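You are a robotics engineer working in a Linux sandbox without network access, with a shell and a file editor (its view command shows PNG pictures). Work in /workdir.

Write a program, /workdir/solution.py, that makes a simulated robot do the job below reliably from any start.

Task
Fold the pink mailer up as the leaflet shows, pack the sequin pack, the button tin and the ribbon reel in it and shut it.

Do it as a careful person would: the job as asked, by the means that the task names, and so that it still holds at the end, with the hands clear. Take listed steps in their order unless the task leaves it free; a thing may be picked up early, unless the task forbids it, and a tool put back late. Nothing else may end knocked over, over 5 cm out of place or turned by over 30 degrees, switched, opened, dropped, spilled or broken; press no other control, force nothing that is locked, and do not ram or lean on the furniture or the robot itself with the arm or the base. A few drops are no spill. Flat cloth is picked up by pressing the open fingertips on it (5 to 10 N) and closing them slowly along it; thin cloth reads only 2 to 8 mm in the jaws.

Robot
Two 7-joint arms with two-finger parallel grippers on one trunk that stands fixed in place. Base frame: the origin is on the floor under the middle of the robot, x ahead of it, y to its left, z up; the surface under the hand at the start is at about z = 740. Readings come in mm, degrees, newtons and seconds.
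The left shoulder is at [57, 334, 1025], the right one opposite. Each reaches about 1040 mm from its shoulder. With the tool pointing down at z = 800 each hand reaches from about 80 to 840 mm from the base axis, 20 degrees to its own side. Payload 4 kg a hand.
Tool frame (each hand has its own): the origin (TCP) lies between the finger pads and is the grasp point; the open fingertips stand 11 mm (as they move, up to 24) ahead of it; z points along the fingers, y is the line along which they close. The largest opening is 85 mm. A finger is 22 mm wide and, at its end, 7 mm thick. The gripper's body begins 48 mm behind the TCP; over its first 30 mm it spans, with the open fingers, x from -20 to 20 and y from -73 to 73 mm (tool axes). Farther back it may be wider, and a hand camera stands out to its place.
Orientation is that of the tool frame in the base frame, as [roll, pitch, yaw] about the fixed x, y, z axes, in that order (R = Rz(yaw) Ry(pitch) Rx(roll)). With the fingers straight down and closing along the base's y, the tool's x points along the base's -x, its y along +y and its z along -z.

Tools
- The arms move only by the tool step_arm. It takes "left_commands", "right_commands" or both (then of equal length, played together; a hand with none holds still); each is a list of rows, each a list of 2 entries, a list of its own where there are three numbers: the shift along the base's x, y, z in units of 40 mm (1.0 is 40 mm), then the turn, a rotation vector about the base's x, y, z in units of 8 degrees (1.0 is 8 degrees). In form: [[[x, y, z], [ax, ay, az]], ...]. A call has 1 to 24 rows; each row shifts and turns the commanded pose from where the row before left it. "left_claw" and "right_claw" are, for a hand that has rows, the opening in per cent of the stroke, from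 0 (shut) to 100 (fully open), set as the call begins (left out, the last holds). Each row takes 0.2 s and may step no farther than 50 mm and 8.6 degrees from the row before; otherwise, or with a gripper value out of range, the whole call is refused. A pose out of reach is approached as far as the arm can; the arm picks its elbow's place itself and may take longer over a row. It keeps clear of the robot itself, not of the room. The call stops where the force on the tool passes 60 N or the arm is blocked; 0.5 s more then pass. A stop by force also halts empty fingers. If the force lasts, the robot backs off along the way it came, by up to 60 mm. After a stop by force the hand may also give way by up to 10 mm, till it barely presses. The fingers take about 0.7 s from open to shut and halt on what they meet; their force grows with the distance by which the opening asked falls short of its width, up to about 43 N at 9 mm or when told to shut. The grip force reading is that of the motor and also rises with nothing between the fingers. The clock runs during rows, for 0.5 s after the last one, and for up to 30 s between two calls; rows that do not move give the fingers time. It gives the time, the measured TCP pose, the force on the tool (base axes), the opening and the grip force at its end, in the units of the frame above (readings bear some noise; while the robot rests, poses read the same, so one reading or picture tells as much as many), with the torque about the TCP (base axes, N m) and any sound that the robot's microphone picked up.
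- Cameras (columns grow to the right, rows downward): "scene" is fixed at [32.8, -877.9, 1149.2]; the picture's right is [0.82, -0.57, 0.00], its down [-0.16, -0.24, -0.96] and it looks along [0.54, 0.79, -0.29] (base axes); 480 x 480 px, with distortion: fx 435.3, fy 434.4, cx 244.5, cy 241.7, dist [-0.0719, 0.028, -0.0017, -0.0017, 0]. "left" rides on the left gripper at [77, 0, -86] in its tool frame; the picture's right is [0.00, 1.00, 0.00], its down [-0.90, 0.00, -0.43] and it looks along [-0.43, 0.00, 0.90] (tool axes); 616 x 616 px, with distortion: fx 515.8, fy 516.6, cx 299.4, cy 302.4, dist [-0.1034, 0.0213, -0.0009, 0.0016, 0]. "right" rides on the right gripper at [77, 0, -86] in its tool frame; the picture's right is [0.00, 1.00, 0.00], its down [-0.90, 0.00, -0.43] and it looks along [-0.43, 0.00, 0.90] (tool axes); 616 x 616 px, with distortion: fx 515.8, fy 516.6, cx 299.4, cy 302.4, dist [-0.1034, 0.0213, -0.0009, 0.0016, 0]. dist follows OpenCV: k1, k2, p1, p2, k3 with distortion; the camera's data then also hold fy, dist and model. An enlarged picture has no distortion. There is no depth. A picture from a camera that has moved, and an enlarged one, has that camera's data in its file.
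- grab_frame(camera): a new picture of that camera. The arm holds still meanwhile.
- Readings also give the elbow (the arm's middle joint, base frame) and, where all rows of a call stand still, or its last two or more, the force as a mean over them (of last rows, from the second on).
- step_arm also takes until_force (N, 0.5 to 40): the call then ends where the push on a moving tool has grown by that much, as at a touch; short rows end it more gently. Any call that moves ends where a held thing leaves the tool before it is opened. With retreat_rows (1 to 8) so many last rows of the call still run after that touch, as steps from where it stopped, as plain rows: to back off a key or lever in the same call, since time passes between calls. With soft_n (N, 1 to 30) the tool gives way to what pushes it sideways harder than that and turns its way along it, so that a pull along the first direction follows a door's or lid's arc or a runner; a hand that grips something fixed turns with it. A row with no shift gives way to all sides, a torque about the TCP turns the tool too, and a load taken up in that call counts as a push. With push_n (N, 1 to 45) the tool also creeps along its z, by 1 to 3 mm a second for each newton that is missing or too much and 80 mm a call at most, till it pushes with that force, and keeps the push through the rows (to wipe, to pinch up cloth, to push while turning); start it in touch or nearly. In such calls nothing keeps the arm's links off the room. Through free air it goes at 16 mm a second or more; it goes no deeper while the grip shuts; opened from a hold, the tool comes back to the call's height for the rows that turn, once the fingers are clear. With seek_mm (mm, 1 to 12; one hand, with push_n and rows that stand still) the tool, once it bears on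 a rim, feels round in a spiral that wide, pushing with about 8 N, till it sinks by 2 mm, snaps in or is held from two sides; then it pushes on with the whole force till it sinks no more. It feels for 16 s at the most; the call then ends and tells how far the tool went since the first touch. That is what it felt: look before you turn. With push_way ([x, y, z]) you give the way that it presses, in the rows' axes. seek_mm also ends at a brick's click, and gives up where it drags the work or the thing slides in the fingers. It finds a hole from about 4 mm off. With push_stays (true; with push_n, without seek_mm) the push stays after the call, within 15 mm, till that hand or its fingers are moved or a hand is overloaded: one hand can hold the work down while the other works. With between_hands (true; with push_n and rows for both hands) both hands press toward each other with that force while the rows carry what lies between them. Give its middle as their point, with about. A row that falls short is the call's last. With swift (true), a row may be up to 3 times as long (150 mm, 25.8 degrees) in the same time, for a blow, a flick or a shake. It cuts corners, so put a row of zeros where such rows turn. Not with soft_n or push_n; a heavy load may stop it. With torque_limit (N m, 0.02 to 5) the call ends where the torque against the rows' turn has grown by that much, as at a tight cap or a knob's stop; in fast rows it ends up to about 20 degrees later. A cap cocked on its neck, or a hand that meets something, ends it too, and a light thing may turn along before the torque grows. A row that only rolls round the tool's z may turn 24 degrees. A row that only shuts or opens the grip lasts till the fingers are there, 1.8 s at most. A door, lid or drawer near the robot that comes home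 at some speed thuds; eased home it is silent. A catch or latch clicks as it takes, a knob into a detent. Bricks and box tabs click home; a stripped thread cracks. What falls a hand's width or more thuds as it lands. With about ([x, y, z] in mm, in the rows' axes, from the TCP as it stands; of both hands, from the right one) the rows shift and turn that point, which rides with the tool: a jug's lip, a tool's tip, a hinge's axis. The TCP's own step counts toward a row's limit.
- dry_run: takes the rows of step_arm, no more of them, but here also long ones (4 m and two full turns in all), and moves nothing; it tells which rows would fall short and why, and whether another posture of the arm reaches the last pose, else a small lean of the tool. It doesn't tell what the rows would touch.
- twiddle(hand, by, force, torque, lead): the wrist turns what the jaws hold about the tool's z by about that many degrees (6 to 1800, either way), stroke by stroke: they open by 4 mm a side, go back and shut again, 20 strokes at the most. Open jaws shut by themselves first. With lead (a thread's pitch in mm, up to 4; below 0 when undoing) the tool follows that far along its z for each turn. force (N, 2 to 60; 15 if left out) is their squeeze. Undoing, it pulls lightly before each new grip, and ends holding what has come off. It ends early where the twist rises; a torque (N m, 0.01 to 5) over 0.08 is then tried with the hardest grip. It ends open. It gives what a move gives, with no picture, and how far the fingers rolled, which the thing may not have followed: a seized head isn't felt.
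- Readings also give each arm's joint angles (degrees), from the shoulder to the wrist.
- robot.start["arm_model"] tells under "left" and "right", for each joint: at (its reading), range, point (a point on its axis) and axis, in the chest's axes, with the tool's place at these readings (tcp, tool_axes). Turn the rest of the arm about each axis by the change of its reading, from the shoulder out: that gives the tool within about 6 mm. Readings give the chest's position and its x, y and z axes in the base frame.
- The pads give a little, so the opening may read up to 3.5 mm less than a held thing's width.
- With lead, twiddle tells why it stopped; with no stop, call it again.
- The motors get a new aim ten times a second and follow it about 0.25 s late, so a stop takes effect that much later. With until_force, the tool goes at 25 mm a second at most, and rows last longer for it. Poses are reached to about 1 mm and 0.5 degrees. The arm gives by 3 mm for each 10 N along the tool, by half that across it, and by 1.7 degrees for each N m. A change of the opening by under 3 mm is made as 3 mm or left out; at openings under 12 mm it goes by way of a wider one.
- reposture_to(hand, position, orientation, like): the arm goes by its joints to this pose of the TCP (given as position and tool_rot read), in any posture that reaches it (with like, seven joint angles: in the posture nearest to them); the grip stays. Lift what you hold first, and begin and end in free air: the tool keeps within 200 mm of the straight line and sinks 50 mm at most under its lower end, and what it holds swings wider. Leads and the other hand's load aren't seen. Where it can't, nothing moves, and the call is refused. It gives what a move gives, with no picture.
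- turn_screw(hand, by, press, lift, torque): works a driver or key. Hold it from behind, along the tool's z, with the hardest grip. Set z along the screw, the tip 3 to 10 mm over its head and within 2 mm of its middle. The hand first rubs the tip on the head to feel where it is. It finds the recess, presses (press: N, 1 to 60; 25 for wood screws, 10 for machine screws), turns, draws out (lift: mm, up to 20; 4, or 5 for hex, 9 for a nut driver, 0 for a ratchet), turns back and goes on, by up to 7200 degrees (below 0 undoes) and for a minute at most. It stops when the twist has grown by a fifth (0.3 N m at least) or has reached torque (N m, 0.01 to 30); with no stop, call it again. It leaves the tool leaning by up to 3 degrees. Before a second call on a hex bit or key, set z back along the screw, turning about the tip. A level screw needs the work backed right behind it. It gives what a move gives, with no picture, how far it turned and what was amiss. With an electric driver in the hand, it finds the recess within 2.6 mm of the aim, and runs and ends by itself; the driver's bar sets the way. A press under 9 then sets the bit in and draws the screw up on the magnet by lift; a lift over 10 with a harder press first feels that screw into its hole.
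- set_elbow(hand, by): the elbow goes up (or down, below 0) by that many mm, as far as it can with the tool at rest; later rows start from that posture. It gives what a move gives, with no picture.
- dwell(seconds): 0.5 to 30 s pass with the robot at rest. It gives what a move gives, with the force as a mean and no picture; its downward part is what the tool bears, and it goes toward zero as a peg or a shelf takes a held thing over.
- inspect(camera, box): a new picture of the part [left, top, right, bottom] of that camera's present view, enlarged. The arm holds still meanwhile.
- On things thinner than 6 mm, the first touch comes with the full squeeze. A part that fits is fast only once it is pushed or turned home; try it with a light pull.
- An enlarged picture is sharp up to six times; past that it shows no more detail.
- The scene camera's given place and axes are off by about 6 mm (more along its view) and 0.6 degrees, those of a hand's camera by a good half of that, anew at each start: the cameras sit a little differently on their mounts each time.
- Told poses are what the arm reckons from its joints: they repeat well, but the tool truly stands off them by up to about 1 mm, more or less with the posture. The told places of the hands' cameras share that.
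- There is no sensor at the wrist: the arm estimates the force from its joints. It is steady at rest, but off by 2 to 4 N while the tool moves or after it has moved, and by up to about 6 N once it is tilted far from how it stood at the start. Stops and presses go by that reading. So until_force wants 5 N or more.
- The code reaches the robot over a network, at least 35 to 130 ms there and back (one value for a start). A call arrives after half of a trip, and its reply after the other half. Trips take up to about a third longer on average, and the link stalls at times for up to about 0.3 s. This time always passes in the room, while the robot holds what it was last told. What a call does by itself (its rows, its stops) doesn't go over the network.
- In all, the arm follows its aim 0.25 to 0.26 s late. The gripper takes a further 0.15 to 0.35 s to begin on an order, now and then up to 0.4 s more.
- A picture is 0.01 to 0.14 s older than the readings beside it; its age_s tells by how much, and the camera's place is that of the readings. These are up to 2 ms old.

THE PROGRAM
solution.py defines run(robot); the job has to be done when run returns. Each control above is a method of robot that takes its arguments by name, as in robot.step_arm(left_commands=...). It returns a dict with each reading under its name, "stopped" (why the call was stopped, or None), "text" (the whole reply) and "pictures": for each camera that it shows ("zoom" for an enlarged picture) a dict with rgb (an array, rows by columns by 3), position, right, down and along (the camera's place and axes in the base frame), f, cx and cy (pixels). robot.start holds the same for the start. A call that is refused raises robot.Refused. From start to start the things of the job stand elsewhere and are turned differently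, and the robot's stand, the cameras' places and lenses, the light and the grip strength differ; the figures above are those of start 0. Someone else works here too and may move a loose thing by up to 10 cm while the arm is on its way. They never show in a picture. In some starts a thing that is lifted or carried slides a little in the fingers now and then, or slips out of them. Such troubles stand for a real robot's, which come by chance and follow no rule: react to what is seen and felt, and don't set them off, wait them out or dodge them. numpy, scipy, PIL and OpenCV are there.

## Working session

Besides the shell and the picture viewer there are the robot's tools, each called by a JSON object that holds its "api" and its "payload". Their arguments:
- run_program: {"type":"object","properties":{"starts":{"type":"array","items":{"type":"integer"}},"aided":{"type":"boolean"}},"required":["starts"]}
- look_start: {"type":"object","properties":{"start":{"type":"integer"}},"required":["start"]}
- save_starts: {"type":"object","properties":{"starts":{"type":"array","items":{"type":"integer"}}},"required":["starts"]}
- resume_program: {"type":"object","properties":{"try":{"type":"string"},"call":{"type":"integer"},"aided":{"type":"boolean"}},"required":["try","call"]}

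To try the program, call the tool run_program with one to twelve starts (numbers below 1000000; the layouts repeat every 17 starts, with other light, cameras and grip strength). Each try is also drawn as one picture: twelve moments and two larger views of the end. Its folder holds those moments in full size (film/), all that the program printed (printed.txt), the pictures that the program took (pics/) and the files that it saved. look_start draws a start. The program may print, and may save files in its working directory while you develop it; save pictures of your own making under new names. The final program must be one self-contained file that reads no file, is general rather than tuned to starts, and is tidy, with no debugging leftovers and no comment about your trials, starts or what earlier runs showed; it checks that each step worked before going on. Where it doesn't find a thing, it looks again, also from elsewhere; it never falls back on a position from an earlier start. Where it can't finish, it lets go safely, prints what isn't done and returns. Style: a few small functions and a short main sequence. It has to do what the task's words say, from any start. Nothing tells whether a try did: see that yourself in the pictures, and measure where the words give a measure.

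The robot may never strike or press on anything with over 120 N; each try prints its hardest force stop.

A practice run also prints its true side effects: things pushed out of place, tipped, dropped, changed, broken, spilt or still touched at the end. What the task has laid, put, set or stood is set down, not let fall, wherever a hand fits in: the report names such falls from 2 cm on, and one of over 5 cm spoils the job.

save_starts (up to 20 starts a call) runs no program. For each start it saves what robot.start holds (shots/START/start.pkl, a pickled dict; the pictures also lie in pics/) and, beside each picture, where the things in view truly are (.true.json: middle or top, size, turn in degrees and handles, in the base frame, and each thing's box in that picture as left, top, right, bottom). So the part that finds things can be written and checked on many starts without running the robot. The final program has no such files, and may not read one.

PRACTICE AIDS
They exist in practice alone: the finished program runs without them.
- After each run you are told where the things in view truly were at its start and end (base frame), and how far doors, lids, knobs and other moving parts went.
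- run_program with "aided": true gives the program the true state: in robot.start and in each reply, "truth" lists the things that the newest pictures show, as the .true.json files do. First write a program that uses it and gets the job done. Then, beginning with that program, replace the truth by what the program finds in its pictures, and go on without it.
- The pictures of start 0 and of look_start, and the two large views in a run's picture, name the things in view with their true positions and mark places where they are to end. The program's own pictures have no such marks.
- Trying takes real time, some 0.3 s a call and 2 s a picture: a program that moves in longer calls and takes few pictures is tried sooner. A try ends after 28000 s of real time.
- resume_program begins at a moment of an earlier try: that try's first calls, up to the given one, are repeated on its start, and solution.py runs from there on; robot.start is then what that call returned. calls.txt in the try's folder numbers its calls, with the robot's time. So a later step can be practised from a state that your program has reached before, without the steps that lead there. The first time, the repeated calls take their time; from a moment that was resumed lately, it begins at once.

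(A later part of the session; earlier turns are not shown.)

```bash
cd /workdir && cat src/30_fold.py src/50_shut.py
```

```text
# ---------------------------------------------------------------- folding

REST_JOINTS = (-62, 46, -52, 97, -14, 68, 114)
FRONT, UP = np.array([0, -1.0, 0]), np.array([0, 0, 1.0])
FINGERTIP = np.array([(sx * x, sy * y, z) for x, y, z in ((11, 3.3, 0), (11, 7, -2), (7, 13, -8))
                      for sx in (-1, 1) for sy in (-1, 1)])


def resting(box, side):
    """Where a hand waits: at its own side, with its camera on the mailer."""
    return box.aim((side * 225, -20, 200), leaning(side, 50), UP)


def rest(arms, box, side, clear=120):
    """Draws the hand back along its fingers, takes it to its own side and puts the elbow back in place."""
    arms.move(side, arms.here(side) @ shift(z=-clear), resting(box, side))
    arms.move(side, resting(box, side), width=85)
    arms.settle(side, REST_JOINTS)


def pin(arms, box, side, x, y, back, camera=FRONT):
    """Presses the card on the table with the shut fingertips."""
    def at(z):
        return box.aim((x, y, z), back, camera)
    arms.move(side, at(20) @ shift(z=-130), at(20), width=0)
    arms.move(side, at(-15), step=9)


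def unpin(arms, box, side):
    arms.move(side, shift(z=35) @ arms.here(side), step=18)
    rest(arms, box, side)


def against(box, name, changed, spot, back, camera):
    """The pose in which the fingertips touch the outside of a panel."""
    panel = box.panel(name, changed)
    pose = box.aim((0, 0, 0), back, camera)
    outward = -panel[:3, 2]
    pose[:3, 3] = apply(panel, (*spot, 0)) + outward * np.max(FINGERTIP @ pose[:3, :3].T @ -outward)
    return pose


def pry(arms, box, side, spot, heading, way, camera):
    """Gets the fingertips under a flap that lies flat, and lifts its edge. The other hand pins the card.

    The flap's edge faces toward `heading` at `spot`. One finger bears on the edge and lifts it by
    friction; the hand then rolls, so that the other finger, on the side `way`, gets below the edge.
    """
    span = 23
    hand = aim((11, way * span / 2, 0), UP, np.array([camera, 0, 0]))
    pinned = arms.tips(-side)[:2, 3]

    def at(inward, up, yaw=-4, roll=-2, lean=0):
        edge = box.pose @ shift(*spot) @ turn(z=heading) @ shift(-inward, -way * span / 2, up)
        return edge @ turn(z=way * yaw) @ turn(y=lean) @ turn(x=-way * roll) @ hand
    arms.move(side, at(-14, 110), at(-14, 20), width=span - 3.3)
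    arms.move(side, at(-6, -1), step=10)
    arms.move(side, at(8, -1), step=5)
    arms.move(side, at(9, 11), step=6)
    arms.move(side, at(9, 11, -4, 21), at(7.5, 11, 4, 21), at(7.5, 17, 4, 21, 30), least=2)
    box.place[:2] += arms.tips(-side)[:2, 3] - pinned
    arms.move(side, at(9, 25, 4, 21, 30), at(14, 33, 4, 10, 30), at(26, 38, 0, 0, 30), step=6)


def raise_front(arms, box):
    pin(arms, box, LEFT, 22, 36, leaning(LEFT, 25, 0.1), -FRONT)
    look(arms, box, RIGHT)
    pry(arms, box, RIGHT, (32, -121), -90, 1, 1)
    arc = [against(box, "front", {"front": angle}, (np.interp(angle, (60, 120), (32, 48)), -104),
                   (0.1, -np.interp(angle, (60, 120), (0.55, 0.3)), 1), FRONT)
           for angle in (60, 75, 90, 105, 120, 135, 151)]
    arms.move(RIGHT, *arc, step=12)
    arms.wait(6)
    arms.move(RIGHT, *arc[:0:-1], step=20)
    box.angles["front"] = 85
    rest(arms, box, RIGHT)
    unpin(arms, box, LEFT)


def raise_back(arms, box):
    pin(arms, box, RIGHT, 15, 192, leaning(RIGHT, 20, -0.2))
    look(arms, box, LEFT)
    pry(arms, box, LEFT, (-141, 192), 180, 1, -1)
    arms.move(LEFT, *[against(box, "left wing", {"left wing": angle}, (-124, 192), leaning(LEFT, 30), UP)
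                      for angle in (65, 85, 100)], step=12)
    arms.wait(1)

    def holding(back, wing, depth=0):
        panel = box.panel("left wing", {"back": back, "lid": 0, "left wing": wing})
        return panel @ aim((-111 + depth, 190, CARD / 2), (-1, 0, 0), -FRONT)
    arms.move(LEFT, arms.here(LEFT) @ shift(z=-70), holding(0, 62, -60), width=50)
    arms.move(LEFT, holding(0, 62), step=20)
    arms.grip(LEFT, 0)
    arms.move(RIGHT, shift(z=30) @ arms.here(RIGHT), shift(z=130) @ arms.here(RIGHT))
    pin(arms, box, RIGHT, 148, 10, leaning(RIGHT, 40))
    arc = [holding(back, np.interp(back, (0, 90, 150), (62, 0, -12))) for back in range(10, 151, 10)]
    arms.move(LEFT, *arc, step=25)
    arms.wait(6)
    arms.move(LEFT, *arc[:7:-1], holding(85, 0), step=25)
    arms.grip(LEFT, 30)
    box.angles["back"] = 85
    rest(arms, box, LEFT, 70)
    unpin(arms, box, RIGHT)


def pin_floor(arms, box, side):
    pin(arms, box, side, side * 11, -3, leaning(side, 17, -0.06))


def fold_ears(arms, box, side):
    """Sweeps both ears in. They are pushed low down, where the push does not tip their walls."""
    for end, wall in ((-1, "front"), (1, "back")):
        ear = f"{NAME[side]} {wall} ear"

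        def at(angle, wall_angle):
            back = leaning(side, np.interp(angle, (30, 120), (48, 40)), end * np.interp(angle, (0, 120), (0.05, -0.25)))
            return against(box, ear, {ear: angle, wall: wall_angle}, (side * 138, end * 75), back, FRONT + 0.6 * UP)
        arc = [at(angle, np.interp(angle, (45, 143), (box.angles[wall], 86))) for angle in (-20, 5, 25, 45, 65, 85, 105, 125, 143)]
        arms.move(side, arc[0] @ shift(z=-55), width=0)
        arms.move(side, *arc, step=15)
        arms.wait(4)
        arms.move(side, at(125, 89), at(105, 92), at(85, 94), at(65, 94), step=15)
        arms.move(side, arms.here(side) @ shift(z=-70))
        box.angles[ear] = 84
    rest(arms, box, side, 0)


def at_ears(box, side, x, z):
    return box.aim((side * x, 5, z), (0, -0.46, 1), FRONT)


def draw_ears(arms, box, side, by):
    """Pinches the tips of both ears and draws them down till the fingers bear on the floor.

    That turns the front and the back wall upright, by about a degree for each mm.
    """
    arms.move(side, at_ears(box, side, 98, 7.6 + by), step=20)
    arms.move(side, at_ears(box, side, 96, 7.6 + by), width=0, least=4)
    arms.move(side, at_ears(box, side, 96, 7), at_ears(box, side, 96, -3), step=4)


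def hold_ears(arms, box, side):
    arms.move(side, shift(z=35) @ arms.here(side), step=18)
    arms.move(side, shift(z=55) @ arms.here(side), at_ears(box, side, 101, 90), width=34)
    look(arms, box, -side)
    draw_ears(arms, box, side, 15)
    arms.move(side, at_ears(box, side, 96, 8), width=16, least=5)
    look(arms, box, -side)
    draw_ears(arms, box, side, 4)


def raise_side(arms, box, side):
    """Lifts the side flap and stands it against the ears."""
    outer = f"{NAME[side]} outer"
    pry(arms, box, side, (side * 228.5, 0), 90 - side * 90, side, -1)
    arms.move(side, box.aim((side * 170, 0, 36), leaning(side, 40), UP),
              *[against(box, outer, {outer: angle}, (side * 145, 0), leaning(side, 40), UP) for angle in (50, 70, 88)], step=12)
    arms.wait(2)
    arms.move(side, box.aim((side * 230, 0, 50), leaning(side, 45), UP))


def astride(box, side, x, z, lean, width):
    """The hand over a side wall, with the tip of its outer finger at x and z."""
    return box.aim((side * x, -5, z), leaning(side, lean), FRONT) @ shift(y=side * width / 2)


def roll_side(arms, box, side):
    """Rolls the side flap over the ears, with one finger outside the wall and one inside."""
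    arms.move(side, astride(box, side, 235, 35, 52, 48), width=48)
    arms.move(side, *[astride(box, side, x, z, 52, 48) for x, z in ((160, 35), (125, 45), (102, 53))], step=12)
    arms.move(side, *[astride(box, side, 102, z, lean, 48) for z, lean in ((52, 35), (50, 20), (26, 10))], step=8)
    arms.move(side, astride(box, side, 103, 14, -2, 37), width=37, least=2)
    arms.move(side, astride(box, side, 108, 14, -9, 34), width=34)


def lock_side(arms, box, side):
    """Pinches the wall, with the inner finger rising so that the tabs ride over the floor, and draws them into their slots."""
    arms.move(side, astride(box, side, 100, 11, 1, 10), width=0, least=2)
    arms.move(side, astride(box, side, 100, 11, 0, 10), least=3)
    arms.move(side, astride(box, side, 100, -7, 0, 10), step=3)
    arms.move(side, astride(box, side, 100, 11, 0, 10), width=30, least=4)


# ---------------------------------------------------------------- shutting

def clamp_wall(arms, box, side):
    """Pinches a side wall and holds the tray down by it."""
    def at(z):
        return box.aim((side * 95, -15, z), (0, -0.1, 1), FRONT)
    arms.move(side, at(130), at(85), width=32)
    arms.move(side, at(45), step=20)
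    arms.grip(side, 0)
    arms.move(side, at(39), step=6)


def pin_wall(arms, box, side):
    """Presses on the outer edge of a side wall, out of the way of the lid. The edge lies between the fingertips."""
    def at(x, z):
        return box.aim((side * x, -10, z), leaning(side, 42), FRONT)
    arms.move(side, at(150, 140), at(101, 72), width=6.5)
    arms.move(side, at(97, 67), at(93, 53), step=5)


def fold_wing(arms, box, side):
    """Sweeps a wing of the lid in. It is pushed low down, where the push does not tip the lid."""
    wing = f"{NAME[side]} wing"

    def at(angle):
        back = leaning(side, 58, np.interp(angle, (0, 150), (0.3, -0.3)))
        return against(box, wing, {wing: angle}, (side * 120, 160), back, UP)
    arc = [at(angle) for angle in (-25, 0, 25, 50, 75, 100, 125, 150)]
    arms.move(side, arc[0] @ shift(z=-60), width=0)
    arms.move(side, *arc, step=14)
    arms.wait(5)
    arms.move(side, at(125), at(100), at(70), step=14)
    arms.move(side, arms.here(side) @ shift(z=-70))
    box.angles[wing] = 86


def crease_tuck(arms, box, side):
    """Takes the tuck flap by its end and bends it forward."""
    def at(angle):
        return box.panel("tuck", {"tuck": angle}) @ aim((side * 62, 266, CARD / 2), (side, 0.45, 0), np.array([0, -1.0, 0]))
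    away = shift(z=-70)
    arms.move(side, at(90) @ away @ away, at(0) @ away @ away, at(0) @ away, width=40)
    arms.move(side, at(0), step=20)
    arms.grip(side, 0)
    arms.move(side, *[at(angle) for angle in (25, 50, 75, 105)])
    arms.wait(1)
    arms.move(side, at(80), at(55))
    arms.grip(side, 30)
    arms.move(side, at(55) @ away, at(55) @ away @ away, at(90) @ away @ away)
    box.angles["tuck"] = 55


def over_lid(box, side, name, y, changed, tilt, width):
    """The open hand over the lid's fold, one fingertip on the lid or on the tuck flap."""
    pose = box.aim((0, 0, 0), (0, -np.tan(np.radians(tilt)), 1), np.array([-side, 0, 0.0]))
    pose[:3, 3] = apply(box.panel(name, changed), (side * 20, y, 0))
    return pose @ shift(y=side * width / 2 * (-1 if name == "lid" else 1))


def lower_lid(arms, box, side):
    """One finger holds the tuck flap folded, the other leads the lid down and presses it home."""
    def caged(lid, tuck):
        return over_lid(box, side, "tuck", 266, {"lid": lid, "tuck": tuck}, max(lid - 35, 0), 37)

    def pressing(lid, tilt):
        return over_lid(box, side, "lid", 206, {"lid": lid}, tilt, 85)
    arms.move(side, shift(z=25) @ caged(0, 45) @ shift(x=-110), shift(z=25) @ caged(0, 45), width=37)
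    arms.move(side, *[caged(0, tuck) for tuck in (50, 70, 90, 112)], step=10)
    arms.move(side, *[caged(lid, 114) for lid in range(10, 61, 10)], step=12)
    arms.move(side, caged(66, 112), caged(72, 106), step=6)
    arms.move(side, pressing(72, 15), width=85, least=3)
    arms.move(side, pressing(80, 0), pressing(93, 0), step=6)
```

```bash
cd /workdir && cat dev/build.sh dev/hooks.py dev/t1.py dev/t2.py dev/t4.py dev/t5.py
```

```text
#!/bin/bash
# build.sh test-file : sources + hooks + test
cd /workdir; cat src/[0-8]*.py dev/hooks.py "$1" > solution.py
# ================= dev hooks
LOG=open('log.txt','w')
def log(*a):
    print(*a,file=LOG); LOG.flush()
def fmt(v,d=0): return ",".join(f"{x:.{d}f}" for x in v)
np.set_printoptions(suppress=True,precision=1,linewidth=200)
TRUE={'front wall':'front','back wall':'back','lid':'lid','tuck flap':'tuck'}
for _n in ('left','right'):
    TRUE.update({f'{_n} wall top':f'{_n} top',f'{_n} inner wall':f'{_n} inner',f'{_n} outer wall':f'{_n} outer',f'{_n} lid wing':f'{_n} wing',f'{_n} front ear':f'{_n} front ear',f'{_n} back ear':f'{_n} back ear'})
def short(n): return {'front':'F','back':'B','lid':'lid','tuck':'tuck'}.get(n) or n[0].upper()+''.join(w[0] for w in n.split()[1:])
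class Spy:
    """wraps the robot: logs calls with the truth"""
    def __init__(s,robot):
        s.robot=robot; s.start=robot.start; s.truth={}; s.fresh={}; s.box=None; s.n=0; s.quiet=False; s.last={}; s.note(robot.start); s.scene=robot.start.get('pictures',{}).get('scene'); s.films=set(); s.film=None
    def note(s,r):
        s.fresh={t['name']:t for t in r.get('truth',[])}; s.truth.update(s.fresh)
    def angles(s):
        return {v:s.truth['pink mailer '+k]['now'] for k,v in TRUE.items() if 'pink mailer '+k in s.truth}
    def place(s):
        m=s.truth['pink mailer']; x,y,yaw=*m['centre'][:2],m['yaw']
        P=[];Q=[]
        for k,p in (('left outer wall',(-98.2,0)),('right outer wall',(98.2,0)),('front wall',(0,-59)),('back wall',(0,59))):
            t=s.fresh.get('pink mailer '+k)
            if t: P.append(p); Q.append(t['pivot'][:2])
        P.append((0,0));Q.append((x,y))
        def res(v): return np.r_[(apply(shift(v[0],v[1])@turn(z=v[2]),np.c_[P,np.zeros(len(P))])[:,:2]-Q).ravel(),(v[2]-yaw)]
        return least_squares(res,[x,y,yaw]).x
    def state(s):
        out=[]
        m=s.fresh.get('pink mailer')
        if m:
            v=(*m['centre'],m['yaw'],m['tilt'])
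            if v!=s.last.get('M'): out.append('M'+fmt(v)); s.last['M']=v
        for k,v in TRUE.items():
            t=s.fresh.get('pink mailer '+k)
            if t and abs(t['now']-s.last.get(v,0))>=1: out.append(f"{short(v)}={t['now']:.0f}"); s.last[v]=t['now']
        return ' '.join(out)
    def __getattr__(s,name):
        f=getattr(s.robot,name)
        def call(**kw):
            import sys
            r=f(**kw); s.n+=1; s.note(r); s.reply=r
            fr=sys._getframe(1)
            while fr.f_code.co_name in ('move','move_both','wait','grip','settle','<listcomp>'): fr=fr.f_back
            tag=f"{s.n} {fr.f_code.co_name}"
            if 'left_position' in r and name not in('grab_frame','inspect'):
                inv=np.linalg.inv(s.box.pose) if s.box else np.eye(4); hs=[]
                for h in ('left','right'):
                    F=np.array(r[h+'_force'])
                    key=np.r_[r[h+'_position'],F/3]; moved=np.abs(key-s.last.get(h,key+9)).max()>2
                    if h+'_commands' in kw or kw.get('hand')==h or moved:
                        s.last[h]=key
                        R=Rotation.from_euler('xyz',r[h+'_tool_rot'],degrees=True).as_matrix(); w=r[h+'_gripper_width']
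                        hs.append(f"{h[0]}({fmt(apply(inv,r[h+'_position']+R[:,2]*tip_reach(min(max(w,0),85))))}) F{fmt(inv[:3,:3]@F)}"+(f" w{w:.1f}" if h+'_claw' in kw else ''))
                ex=[l[:160] for l in r['text'].split('\n') if not l.startswith(('left_','right_','time','chest','left joints','right joints','stops so far'))]
                st=s.state()
                if not s.quiet or ex or st: log(tag,f"t{r['time']:.0f}",*hs,st,*ex)
                if s.film and s.film(fr.f_code.co_name,s.n): s.zoom()
            return r
        return call
    def save(s):
        import pickle
        pickle.dump(dict(place=s.place(),fresh=s.fresh,angles=s.angles(),pic=s.reply['pictures'],reading={k:v for k,v in s.reply.items() if k not in('pictures','truth')}),open(f'look{s.n:03d}.pkl','wb')); log(s.n,'look',s.state())
    def zoom(s,P=(0,0,60),half=190):
        p=s.scene or SCENE
        P=apply(s.box.pose,P); q=P-p['position']; z=q@p['along']; c=np.array([p['f']*(q@p['right'])/z+p['cx'],p['f']*(q@p['down'])/z+p['cy']])
        h=max(half*p['f']/z,40); c=np.clip(c,h,480-h)
        s.note(s.robot.inspect(camera='scene',box=[int(c[0]-h),int(c[1]-h),int(c[0]+h),int(c[1]+h)])); s.n+=1
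        st=s.state()
        if st: log(s.n,'zoom',st)
def true_look(arms,box,side=None,*a,**k):
    spy=arms.robot
    if not spy.truth: return
    if side: spy.grab_frame(camera=NAME[side]); spy.save()
    box.place[:]=spy.place(); box.angles.update(spy.angles())
def begin(robot,state=None):
    import pickle,os
    global SCENE
    spy=Spy(robot)
    s=int(os.getcwd().split('start')[-1]) if 'start' in os.getcwd() else 15
    if spy.scene is None:
        SCENE=pickle.load(open(f'/workdir/shots/{s%17}/start.pkl','rb'))['pictures']['scene']
    arms=Arms(spy)
    for sd in NAME:
        fz=arms.read(sd,'force')[2]
        if fz>15: arms.goal[sd]=shift(z=-18)@arms.goal[sd]
    box=Mailer(*(spy.place() if 'pink mailer' in spy.truth else getattr(robot,'place',(530,0,-90)))); spy.box=box
    return spy,arms,box
look=true_look
look=true_look
def stages(arms,box):
    return dict(front=lambda:raise_front(arms,box),back=lambda:raise_back(arms,box),
      earsL=lambda:(fold_ears(arms,box,LEFT),look(arms,box,LEFT),unpin(arms,box,RIGHT)),
      earsR=lambda:fold_ears(arms,box,RIGHT),sideR=lambda:(roll_side(arms,box,RIGHT),look(arms,box,RIGHT),unpin(arms,box,LEFT)),
      sideL=lambda:(pin(arms,box,RIGHT,25,0,leaning(RIGHT,25)),roll_side(arms,box,LEFT),unpin(arms,box,RIGHT),look(arms,box,LEFT)))
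def run(robot):
    spy,arms,box=begin(robot)
    for s in NAME: rest(arms,box,s,0)
    for k,f in stages(arms,box).items():
        f(); log('STAGE',k,spy.n)
        if k in ('front','back'): look(arms,box,RIGHT)
look=true_look
def run(robot):
    spy,arms,box=begin(robot)
    look(arms,box,RIGHT)
    arms.goal[LEFT]=box.aim((-11,-3,-15),leaning(LEFT,17,-0.06),FRONT)@shift(z=-tip_reach(0))
    hold_ears(arms,box,LEFT); log('STAGE hold',spy.n)
    roll_side(arms,box,RIGHT); log('STAGE rollR',spy.n)
    lock_side(arms,box,RIGHT); rest(arms,box,RIGHT); look(arms,box,RIGHT)
    arms.move(LEFT,at_ears(box,LEFT,96,9),width=34,least=4); arms.move(LEFT,shift(z=100)@arms.here(LEFT)); rest(arms,box,LEFT,0); look(arms,box,LEFT); log('STAGE lockR',spy.n)
    pin_floor(arms,box,RIGHT); look(arms,box,LEFT); raise_side(arms,box,LEFT); log('STAGE raiseL',spy.n); roll_side(arms,box,LEFT); log('STAGE rollL',spy.n); lock_side(arms,box,LEFT)
    rest(arms,box,LEFT); unpin(arms,box,RIGHT); look(arms,box,LEFT); look(arms,box,RIGHT); log('STAGE lockL',spy.n)
look=true_look
def run(robot):
    spy,arms,box=begin(robot)
    box.angles.update(front=89,back=89)
    if not spy.truth:
        for s in NAME: rest(arms,box,s,0)
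    look(arms,box,RIGHT)
    S=RIGHT
    clamp_wall(arms,box,-S); look(arms,box,S)
    crease_tuck(arms,box,S); rest(arms,box,S,0); look(arms,box,S); log('STAGE tuck',spy.n)
    fold_wing(arms,box,S); rest(arms,box,S,0); look(arms,box,S); log('STAGE wing1',spy.n)
    pin_wall(arms,box,S); arms.grip(-S,32); rest(arms,box,-S,90); look(arms,box,-S); log('STAGE swap',spy.n)
    fold_wing(arms,box,-S); rest(arms,box,-S,0); look(arms,box,-S); log('STAGE wing2',spy.n)
    lower_lid(arms,box,-S); spy.zoom(); log('STAGE lid',spy.n)
    arms.wait(3); unpin(arms,box,-S); look(arms,box,-S); unpin(arms,box,S); arms.wait(5); look(arms,box,S); spy.zoom()
look=true_look
def run(robot):
    import pickle
    spy,arms,box=begin(robot)
    AWAY=np.array([1.0,0,0]); out=[]
    sets=[lambda s:aim((390,-s*165,1130),(0,-s*0.1,1),-AWAY), lambda s:aim((520,-s*330,1170),(0,-s*0.47,1),UP), lambda s:aim((500,40-s*200,990),(0,-s*1.0,1),UP)]
    for k,f in enumerate(sets):
        arms.move_both({s:[f(s)] for s in NAME},{s:85 for s in NAME})
        if k==0:
            for s in NAME: arms.settle(s,(-30,18,-62,82,10,89,143))
        if not spy.truth: continue
        for s in NAME:
            r=spy.grab_frame(camera=NAME[s]); out.append(dict(side=s,k=k,pic=r['pictures'][NAME[s]],reading={k:v for k,v in r.items() if k not in('pictures','truth')}))
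    for s in NAME: log(arms.read(s,'joint angles'))
    if spy.truth: pickle.dump(dict(views=out,truth=spy.truth,place=spy.place()),open('survey.pkl','wb'))
```

```bash
cd /workdir && cat dev/fake.py dev/offline.py dev/chk.py dev/util.py dev/layouts.py dev/sheet.py; ls runs; cat dev/geo.py
```

```text
"""kinematic stand-in for the robot: reach, joint margins, hand-hand gap"""
import sys,os,pickle,numpy as np
sys.path.insert(0,'/workdir/dev'); import geo
from scipy.spatial.transform import Rotation as Rot
class Refused(Exception): pass
class Fake:
    Refused=Refused
    def __init__(s,start,place):
        d=pickle.load(open(f'/workdir/shots/{start}/start.pkl','rb')); s.place=place
        s.q={h:np.array(d[h+'_joint angles'],float) for h in ('left','right')}; s.w={h:85. for h in s.q}; s.t=0
        s.cmd={h:geo.fk(h,s.q[h])[:2] for h in s.q}; s.start=s.reply(); s.start['pictures']=d['pictures']; s.verbose=False; s.bad=[]; s.worst={}; s.gaps=True; s.trace=[]
    def reply(s,text=''):
        r={'stopped':None,'text':text,'time':s.t}
        for h in s.q:
            p,R=geo.fk(h,s.q[h])[:2]
            r.update({h+'_position':p,h+'_tool_rot':Rot.from_matrix(R).as_euler('xyz',degrees=True),h+'_force':np.zeros(3),h+'_gripper_width':s.w[h],h+'_joint angles':s.q[h].copy()})
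        return r
    def step_arm(s,**kw):
        H=[h for h in s.q if h+'_commands' in kw]; notes={}
        for h in H:
            if h+'_claw' in kw: assert 0<=kw[h+'_claw']<=100.001; s.w[h]=kw[h+'_claw']*.85
        N=len(kw[H[0]+'_commands']); assert 1<=N<=24
        for i in range(N):
            for h in H:
                d,a=map(np.array,kw[h+'_commands'][i]); assert np.linalg.norm(d)*40<=50 and np.linalg.norm(a)*8<=8.6
                p,R=s.cmd[h]; s.cmd[h]=p+40*d,Rot.from_rotvec(a*8,degrees=True).as_matrix()@R
                q,e,ea=geo.ik(h,s.q[h],*s.cmd[h]); dq=np.abs(q-s.q[h]).max(); s.q[h]=q
                if e>1 or ea>1: notes[h+' SHORT']=max(notes.get(h+' SHORT',0),round(e+ea))
                m=geo.margin(h,q)
                s.worst[h]=min(s.worst.get(h,99),m.min()-e-ea)
                if m.min()<8: k=f'{h} j{m.argmin()+1}'; notes[k]=min(notes.get(k,99),round(m.min()))
                if dq>25: notes[h+' fast']=max(notes.get(h+' fast',0),round(dq))
                P=geo.fk(h,q)[2]
                if P[3:,2].min()<740+62: notes[h+' low']=round(P[3:,2].min()-740)
            if s.gaps and (i%2==0 or i==N-1):
                a,b=[(*s.cmd[h],s.w[h]) for h in s.q]
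                if np.linalg.norm(a[0]-b[0])<330:
                    g=geo.gap(a,b)
                    if g<22: notes['gap']=min(notes.get('gap',99),round(g))
            s.trace.append({h:(*s.cmd[h],s.w[h]) for h in s.q}|{'moving':H})
        s.t+=0.2*N+0.6
        t=' '.join(f'{k}={v}' for k,v in notes.items())
        if s.verbose: t+=' q '+' '.join(str(np.round(s.q[h]).astype(int)) for h in H)
        return s.reply(t or 'time')
    def reposture_to(s,hand,position,orientation,like):
        s.cmd[hand]=np.array(position),Rot.from_euler('xyz',orientation,degrees=True).as_matrix()
        s.q[hand]=geo.ik(hand,like,*s.cmd[hand],it=40)[0]; s.t+=2; return s.reply('time')
    def dwell(s,seconds): s.t+=seconds; return s.reply('time')
import sys,os; sys.path.insert(0,'/workdir/dev'); os.makedirs('/tmp/off',exist_ok=True); os.chdir('/tmp/off')
import fake
for place in eval(sys.argv[1]):
    g={}; exec(compile(open('/workdir/solution.py').read(),'solution','exec'),g)
    r=fake.Fake(15,place); r.verbose=len(sys.argv)>2
    init=g['Spy'].__init__
    def quiet(s,robot): init(s,robot); s.quiet=True; s.zoom=lambda *a,**k:None
    g['Spy'].__init__=quiet
    g['run'](r); print('==',place,'time',round(r.t))
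    for l in open('log.txt'): print(l.replace(' F0,0,0','').rstrip())
import sys,glob; sys.path.insert(0,'/workdir/dev'); import geo, numpy as np
exec(''.join(open(f).read() for f in sorted(glob.glob('/workdir/src/[0-8]*.py'))))
def sh(n): return {'front':'F','back':'B','lid':'lid','tuck':'tuck','floor':'floor'}.get(n) or n[0].upper()+''.join(w[0] for w in n.split()[1:])
def mk(**a):
    b=Mailer(0,0,0); inv={sh(n):n for n in PANELS}
    for k,v in a.items(): b.angles[inv[k]]=v
    return b
def H(pose,w):
    t=shift(z=-TABLE_Z)@pose@shift(z=-tip_reach(w)); return t[:3,3],t[:3,:3],w
def chk(tag,b,pose,w,changed={},lim=6,other=None):
    ang={sh(n):v for n,v in {**b.angles,**changed}.items()}
    best={}
    for k,n,d in geo.clear(*H(pose,w),ang,lim):
        key=(k.rstrip('+-').replace('fing','pad'),n); best[key]=min(best.get(key,99),d)
    print(tag,np.round(pose[:3,3]-[0,0,740]),' '.join(f'{k}/{n}:{d:.0f}' for (k,n),d in best.items()),'' if other is None else f'gap {geo.gap(H(pose,w),other):.0f}')
import cv2, json, numpy as np
def loadpic(path):
    d=json.load(open(path.replace('.png','.json')))
    for k in ('position','right','down','along'): d[k]=np.array(d[k],float)
    d['rgb']=cv2.imread(path)[:,:,::-1].copy()
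    return d
def project(p,P):
    P=np.asarray(P,float); q=P-p['position']
    z=q@p['along']; x=q@p['right']/z; y=q@p['down']/z
    if 'dist' in p:
        k1,k2,p1,p2,k3=p['dist']; r2=x*x+y*y; g=1+k1*r2+k2*r2*r2
        x,y=x*g+2*p1*x*y+p2*(r2+2*x*x), y*g+p1*(r2+2*y*y)+2*p2*x*y
    return np.stack([p['f']*x+p['cx'],p.get('fy',p['f'])*y+p['cy']],-1)
def rect(p,c,yaw,z,xr,yr,s):
    a=np.radians(yaw); ex=np.array([np.cos(a),np.sin(a),0]); ey=np.array([-np.sin(a),np.cos(a),0])
    X,Y=np.meshgrid(np.arange(xr[0],xr[1],1/s),np.arange(yr[1],yr[0],-1/s))
    P=np.array([c[0],c[1],z])+X[...,None]*ex+Y[...,None]*ey
    uv=project(p,P).astype(np.float32)
    return cv2.remap(p['rgb'],uv[...,0],uv[...,1],cv2.INTER_CUBIC)
import json,glob,numpy as np,cv2,sys
sys.path.insert(0,'/workdir/dev')
from util import *; import geo
def truth(s):
    T={}
    for f in glob.glob(f'/workdir/shots/{s}/pics/*.true.json'):
        d=json.load(open(f))
        for t in (d if isinstance(d,list) else d['things']): T[t['name']]=t
    return T
if __name__=='__main__':
  ims=[]
  for s in range(17):
    T=truth(s); sc=0.27
    X,Y=np.meshgrid(np.arange(760,-760,-1/sc),np.arange(1050,150,-1/sc))
    P=np.stack([Y,X,np.full_like(X,740)],-1); im=np.zeros(P.shape,np.uint8)
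    for c in ('scene','left','right'):
        p=loadpic(f'shots/{s}/pics/000_{c}.png'); uv=project(p,P).astype(np.float32)
        q=P-p['position']; ok=(q@p['along']>0.72*np.linalg.norm(q,axis=-1))&(uv.min(-1)>0)&(uv.max(-1)<len(p['rgb']))
        if c!='scene': ok&=uv[...,1]<480
        im[ok]=cv2.remap(p['rgb'],uv[...,0],uv[...,1],1)[ok]
    im=np.ascontiguousarray((255*(im[:,:,::-1]/255.)**0.7).astype(np.uint8))
    pr=lambda p:np.c_[(760-np.atleast_2d(p)[:,1])*sc,(1050-np.atleast_2d(p)[:,0])*sc].astype(np.int32)
    m=T['pink mailer']; R=geo.rod(np.array([0,0,1.]),np.radians(m['yaw']))[:2,:2]
    for n,v in geo.PAN.items(): cv2.polylines(im,[pr(np.array(v[3])@R.T+m['centre'][:2])],True,(255,0,255),1)
    for n in ('sequin pack','button tin','ribbon reel'): cv2.circle(im,tuple(map(int,pr(T[n]['centre'])[0])),8,(0,255,255),1)
    if 'leaflet' in T:
        l=T['leaflet']; print(s,l['centre'],l['size'],l['yaw']); R=geo.rod(np.array([0,0,1.]),np.radians(l['yaw']))[:2,:2]
        cv2.polylines(im,[pr((np.array([(-1,-1),(1,-1),(1,1),(-1,1)])*l['size'][:2]/2)@R.T+l['centre'][:2])],True,(0,255,0),1)
    for x in (300,500,700): cv2.line(im,(0,int((1050-x)*sc)),(12,int((1050-x)*sc)),(255,255,255),1)
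    cv2.line(im,(int(760*sc),230),(int(760*sc),243),(255,255,255),1)
    cv2.putText(im,str(s),(4,16),0,0.6,(255,255,255),2); ims.append(im)
  while len(ims)%4: ims.append(0*ims[0])
  cv2.imwrite('dev/a.png',np.vstack([np.hstack(ims[i:i+4]) for i in range(0,len(ims),4)]))
import sys,glob,cv2,numpy as np
# sheet.py run [cols] [size] [pattern] [slice]
run=sorted(glob.glob('runs/*'))[-1] if sys.argv[1]=='last' else glob.glob('runs/'+sys.argv[1]+'*')[0]
cols=int(sys.argv[2]) if len(sys.argv)>2 else 3; size=int(sys.argv[3]) if len(sys.argv)>3 else 480
pat=sys.argv[4] if len(sys.argv)>4 else 'pics/*.png'
fs=[f for f in sorted(glob.glob(run+'/'+pat)) if 'pics/000_' not in f]
if len(sys.argv)>5: fs=eval('fs['+sys.argv[5]+']') if ':' in sys.argv[5] else [fs[int(i)] for i in sys.argv[5].split(',')]
ims=[]
for f in fs:
    im=cv2.imread(f); im=cv2.resize(im,(size,size),interpolation=cv2.INTER_AREA)
    im=(255*(im/255.)**0.75).astype(np.uint8)
    cv2.putText(im,f.split('/')[-1][:-4],(4,14),0,0.5,(0,255,255),1); ims.append(im)
while len(ims)%cols: ims.append(np.zeros_like(ims[0]))
cv2.imwrite('dev/a.png',np.vstack([np.hstack(ims[i:i+cols]) for i in range(0,len(ims),cols)]))
print(run,len(fs))
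002_start0
003_start0
004_start15
005_start15
006_start15
007_start15
008_start15
009_start15
010_start15
011_start15
012_start15
013_start15
014_start0
014_start11
014_start15
015_start15
016_start15
017_start15
018_start15
019_start15
020_start15
021_start15
022_start15
023_start15
024_start15
025_start15
026_start15
027_start0
027_start1
027_start11
027_start12
027_start13
027_start15
027_start4
027_start5
027_start7
027_start8
"""offline kinematics + collision model"""
import numpy as np, pickle, cv2
from scipy.spatial.transform import Rotation as Rot
from scipy.spatial import cKDTree
S0=pickle.load(open('/workdir/shots/0/start.pkl','rb')); AM=S0['arm_model']; CH=np.array([0,0,1024.9])
def rod(a,t):
    K=np.array([[0,-a[2],a[1]],[a[2],0,-a[0]],[-a[1],a[0],0]]); return np.eye(3)+np.sin(t)*K+(1-np.cos(t))*K@K
for h in AM:
    for k in ('at','range','point','axis','tcp','tool_axes'): AM[h][k]=np.array(AM[h][k],float)
    AM[h]['axis']/=np.linalg.norm(AM[h]['axis'],axis=1)[:,None]
def fk(h,q):
    m=AM[h]; R=np.eye(3); t=np.zeros(3); P=[]; A=[]
    for i in range(7):
        P.append(R@m['point'][i]+t); A.append(R@m['axis'][i])
        Ri=rod(m['axis'][i],np.radians(q[i]-m['at'][i])); t=R@(m['point'][i]-Ri@m['point'][i])+t; R=R@Ri
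    return R@m['tcp']+t+CH, R@m['tool_axes'].T, np.array(P)+CH, np.array(A)
def ik(h,q,p,R,it=12):
    q=np.array(q,float); lo,hi=AM[h]['range'].T
    for k in range(it):
        p0,R0,P,A=fk(h,q); e=np.r_[(p-p0)/300,Rot.from_matrix(R@R0.T).as_rotvec()]
        if np.abs(e).max()<3e-4: break
        J=np.vstack([np.cross(A,p0-P).T/300,A.T]); w=np.ones(7)
        for _ in range(3):
            Jw=J*w; dq=np.degrees(w*(Jw.T@np.linalg.solve(Jw@Jw.T+1e-4*np.eye(6),e)))
            dq*=min(1,15/np.abs(dq).max())
            bad=((q+dq<lo)|(q+dq>hi))&(w>0)
            if not bad.any(): break
            w[bad]=0
        q=np.clip(q+dq,lo,hi)
    p0,R0,P,A=fk(h,q)
    return q,np.linalg.norm(p-p0),np.degrees(Rot.from_matrix(R@R0.T).magnitude())
def margin(h,q):
    lo,hi=AM[h]['range'].T; m=np.minimum(q-lo,hi-q); m[3]=min(hi[3]-q[3],q[3]-10); return m
def reach(w): return 11+np.sqrt(57.5**2-(w/2-5.7)**2)-44
def slab(a,b,ha,hb,step):
    """surface points of a bar from a to b (y,z), half thickness ha (in plane), hb (x)"""
    a,b=np.array(a,float),np.array(b,float); L=np.linalg.norm(b-a); u=(b-a)/L; n=np.array([-u[1],u[0]])
    S=np.linspace(0,L,int(L/step)+2); N=np.linspace(-ha,ha,int(2*ha/step)+2); X=np.linspace(-hb,hb,int(2*hb/step)+2)
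    s,t,x=np.meshgrid(S,N,X,indexing='ij'); m=(np.abs(t)>=ha-1e-6)|(np.abs(x)>=hb-1e-6)|(s==0)|(s>=L-1e-6)
    yz=a+s[m][:,None]*u+t[m][:,None]*n; return np.c_[x[m],yz]
def box(x0,x1,y0,y1,z0,z1,step=6):
    p=slab(((y0+y1)/2,z0),((y0+y1)/2,z1),(y1-y0)/2,(x1-x0)/2,step); p[:,0]+=(x0+x1)/2; return p
_c={}
def hand(w):
    w=round(w)
    if w in _c: return _c[w]
    t=reach(w); y=w/2; parts={}
    th=np.radians(np.interp(w,[0,85],[46,0])); drv=np.array([30.6+31.7*np.cos(th-0.119),-83.5+31.7*np.sin(th-0.119)])
    for s,nm in ((1,'+'),(-1,'-')):
        f=np.array([1,s,1])
        parts['pad'+nm]=np.vstack([box(-11,11,y,y+3.3,t-2,t,2),box(-11,11,y,y+7,t-37.5,t-2,2)])*f
        parts['fing'+nm]=box(-7,7,y+7,y+13,t-38,t-8,2.5)*f
        parts['link'+nm]=np.vstack([slab((y+1,t-42),(y+31,t-43),6,13.5,3),slab((y+25,t-44),drv,6,13.5,4),slab((y+7.5,t-45),(13.2,-77.5),6,19.5,4),slab((30,-83.5),drv,7,13.5,5)])*f
    parts['palm']=np.vstack([box(-19,19,-20,20,-60,-48),box(-19,19,-40,40,-95,-66)])
    a=np.linspace(0,2*np.pi,36); z=np.arange(-330,-93,6.); A,Z=np.meshgrid(a,z); r=np.where(Z<-230,46,38)
    parts['wrist']=np.c_[(r*np.cos(A)).ravel(),(r*np.sin(A)).ravel(),Z.ravel()]
    parts['box']=box(-54,-31,-16,16,-120,-78); parts['cam']=np.vstack([box(64,96,-13,13,-118,-79),box(37,66,-5,5,-128,-105)]); parts['vis']=box(33,72,-45,45,-165,-128)
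    _c[w]=parts; return parts
def mir(p): return [(-x,y) for x,y in p[::-1]]
EAR=[(95,61.5),(145,61.5),(149.5,66),(149.5,105),(125,118.5),(95,120)]
WING=[(87,125),(96,126.5),(105,131),(114,138),(123,147),(133,160),(141,173),(141,211),(87,231)]
# name: parent, hinge point, hinge axis, polygon (flat)
PAN={'floor':(None,None,None,[(-98.2,-59),(98.2,-59),(98.2,59),(-98.2,59)]),
 'F':('floor',(0,-59),(-1,0),[(-95,-121),(95,-121),(95,-59),(-95,-59)]),
 'B':('floor',(0,59),(1,0),[(-95,59),(95,59),(95,122),(-95,122)]),
 'lid':('B',(0,122),(1,0),[(-87,122),(87,122),(87,236.3),(-87,236.3)]),
 'tuck':('lid',(0,236.3),(1,0),[(-82,236.3),(82,236.3),(82,275),(77,287),(64,293.5),(-64,293.5),(-77,287),(-82,275)])}
for s,n in ((1,'R'),(-1,'L')):
    f=(lambda p:p) if s>0 else mir
    PAN[n+'o']=('floor',(s*98.2,0),(0,-s),f([(98.2,-60.3),(161.4,-60.3),(161.4,60.3),(98.2,60.3)]))
    PAN[n+'t']=(n+'o',(s*161.4,0),(0,-s),f([(161.4,-56.5),(168.2,-56.5),(168.2,56.5),(161.4,56.5)]))
    PAN[n+'i']=(n+'t',(s*168.2,0),(0,-s),f([(168.2,-56.5),(228.5,-53),(231.5,-42),(231.5,42),(228.5,53),(168.2,56.5)]))
    PAN[n+'be']=('B',(s*95,0),(0,-s),f(EAR)); PAN[n+'fe']=('F',(s*95,0),(0,-s),f([(x,-y) for x,y in EAR[::-1]]))
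    PAN[n+'w']=('lid',(s*87,0),(0,-s),f(WING))
def frames(ang):
    F={'floor':(np.eye(3),np.zeros(3))}
    for n,(par,hp,ax,poly) in PAN.items():
        if par:
            Ri=rod(np.array([*ax,0.]),np.radians(ang.get(n,0))); c=np.array([*hp,1.5]); R,t=F[par]; F[n]=(R@Ri,R@(c-Ri@c)+t)
    return F
def pdist(pts,poly):
    P=np.array(poly,float); E=np.roll(P,-1,0)-P; N=np.c_[E[:,1],-E[:,0]]/np.linalg.norm(E,axis=1)[:,None]
    d=(pts[:,:2]@N.T-(N*P).sum(1)).max(1); z=np.abs(pts[:,2]-1.5)-1.5
    return np.where((d>0)|(z>0),np.hypot(np.maximum(d,0),np.maximum(z,0)),np.maximum(d,z))
def clear(tcp,R,w,ang,lim=6):
    """near pairs between a hand (mailer frame) and the panels / table"""
    out=[]; F=frames(ang); parts={k:v@R.T+tcp for k,v in hand(w).items()}
    for k,p in parts.items():
        if p[:,2].min()<lim and not k.startswith(('pad','fing')) or p[:,2].min()<-1.5: out.append((k,'table',p[:,2].min()))
        for n,(Rn,t) in F.items():
            d=pdist((p-t)@Rn,PAN[n][3]).min()
            if d<lim: out.append((k,n,d))
    return out
def gap(a,b):
    A=np.vstack([v@a[1].T+a[0] for v in hand(a[2]).values()])[::2]; B=np.vstack([v@b[1].T+b[0] for v in hand(b[2]).values()])[::2]
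    return cKDTree(A).query(B,distance_upper_bound=99)[0].min()
def draw(hands,ang,view,size=400,scale=0.9,c=(0,20,90)):
    az,el=np.radians(view); v=np.array([np.sin(az)*np.cos(el),-np.cos(az)*np.cos(el),np.sin(el)]); r=np.array([np.cos(az),np.sin(az),0]); u=np.cross(v,r)
    im=np.full((size,size,3),255,np.uint8); pr=lambda P: np.c_[size/2+scale*(P-c)@r,size/2-scale*(P-c)@u].astype(np.int32)
    for (tcp,R,w),col in zip(hands,((160,60,0),(0,110,0))):
        for k,p in hand(w).items():
            hull=cv2.convexHull(pr(p@R.T+tcp)) if not k.startswith('link') else None
            if hull is not None: cv2.polylines(im,[hull],True,col,1)
            else:
                for x,y in pr(p@R.T+tcp):
                    if 0<=x<size and 0<=y<size: im[y,x]=col
    for n,(R,t) in frames(ang).items():
        cv2.polylines(im,[pr(np.c_[PAN[n][3],np.full(len(PAN[n][3]),1.5)]@R.T+t)],True,(120,80,255),1)
    return im
```

View /workdir/start0/pics/000_scene.png

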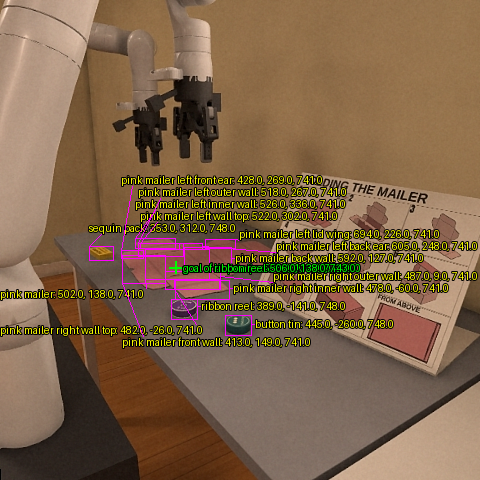

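```bash
cd /workdir && python dev/layouts.py && cp dev/a.png dev/layouts.png && python - <<'E'
import pickle,cv2,numpy as np
rows=[]
for s in (0,7,8):
    d=pickle.load(open(f'runs/027_start{s}/survey.pkl','rb'))
    rows.append(np.hstack([cv2.resize(v['pic']['rgb'][:,:,::-1],(260,260),interpolation=cv2.INTER_AREA) for v in d['views']]))
cv2.imwrite('dev/b.png',np.vstack(rows))
print(d['views'][0]['pic'].keys(), d['views'][0]['reading'].keys())
for k,t in d['truth'].items():
    if not k.startswith('pink mailer '): print(k,t)
E
```

```text
1 [770.0, -274.0, 873.0] [420.0, 193.0, 265.0] -93.0
3 [715.0, -311.0, 873.0] [420.0, 193.0, 265.0] -92.0
5 [817.0, -388.0, 873.0] [420.0, 193.0, 265.0] -90.0
7 [750.0, -406.0, 873.0] [420.0, 193.0, 265.0] -98.0
8 [725.0, -396.0, 873.0] [420.0, 193.0, 265.0] -92.0
10 [704.0, -387.0, 873.0] [420.0, 193.0, 265.0] -97.0
11 [726.0, -382.0, 873.0] [420.0, 193.0, 265.0] -89.0
14 [787.0, -248.0, 873.0] [420.0, 193.0, 265.0] -98.0
16 [747.0, -305.0, 873.0] [420.0, 193.0, 265.0] -100.0
dict_keys(['position', 'right', 'down', 'along', 'f', 'cx', 'cy', 'fy', 'dist', 'model', 'age_s', 'rgb']) dict_keys(['stopped', 'text', 'taken'])
pink mailer {'name': 'pink mailer', 'centre': [564.0, 41.0, 741.0], 'size': [196.0, 118.0, 3.0], 'yaw': 11.0, 'tilt': 0, 'foot_top_z': [740.0, 743.0]}
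sequin pack {'name': 'sequin pack', 'centre': [321.0, 197.0, 748.0], 'size': [75.0, 40.0, 16.0], 'yaw': 119.0, 'tilt': 0, 'foot_top_z': [740.0, 756.0]}
button tin {'name': 'button tin', 'centre': [415.0, -100.0, 748.0], 'size': [51.0, 51.0, 17.0], 'yaw': -74.0, 'tilt': 0, 'foot_top_z': [740.0, 757.0]}
ribbon reel {'name': 'ribbon reel', 'centre': [446.0, -438.0, 748.0], 'size': [52.0, 52.0, 17.0], 'yaw': -155.0, 'tilt': 0, 'foot_top_z': [740.0, 757.0]}
leaflet {'name': 'leaflet', 'centre': [725.0, -396.0, 873.0], 'size': [420.0, 193.0, 265.0], 'yaw': -92.0, 'tilt': 0, 'foot_top_z': [740.0, 1005.0]}
```

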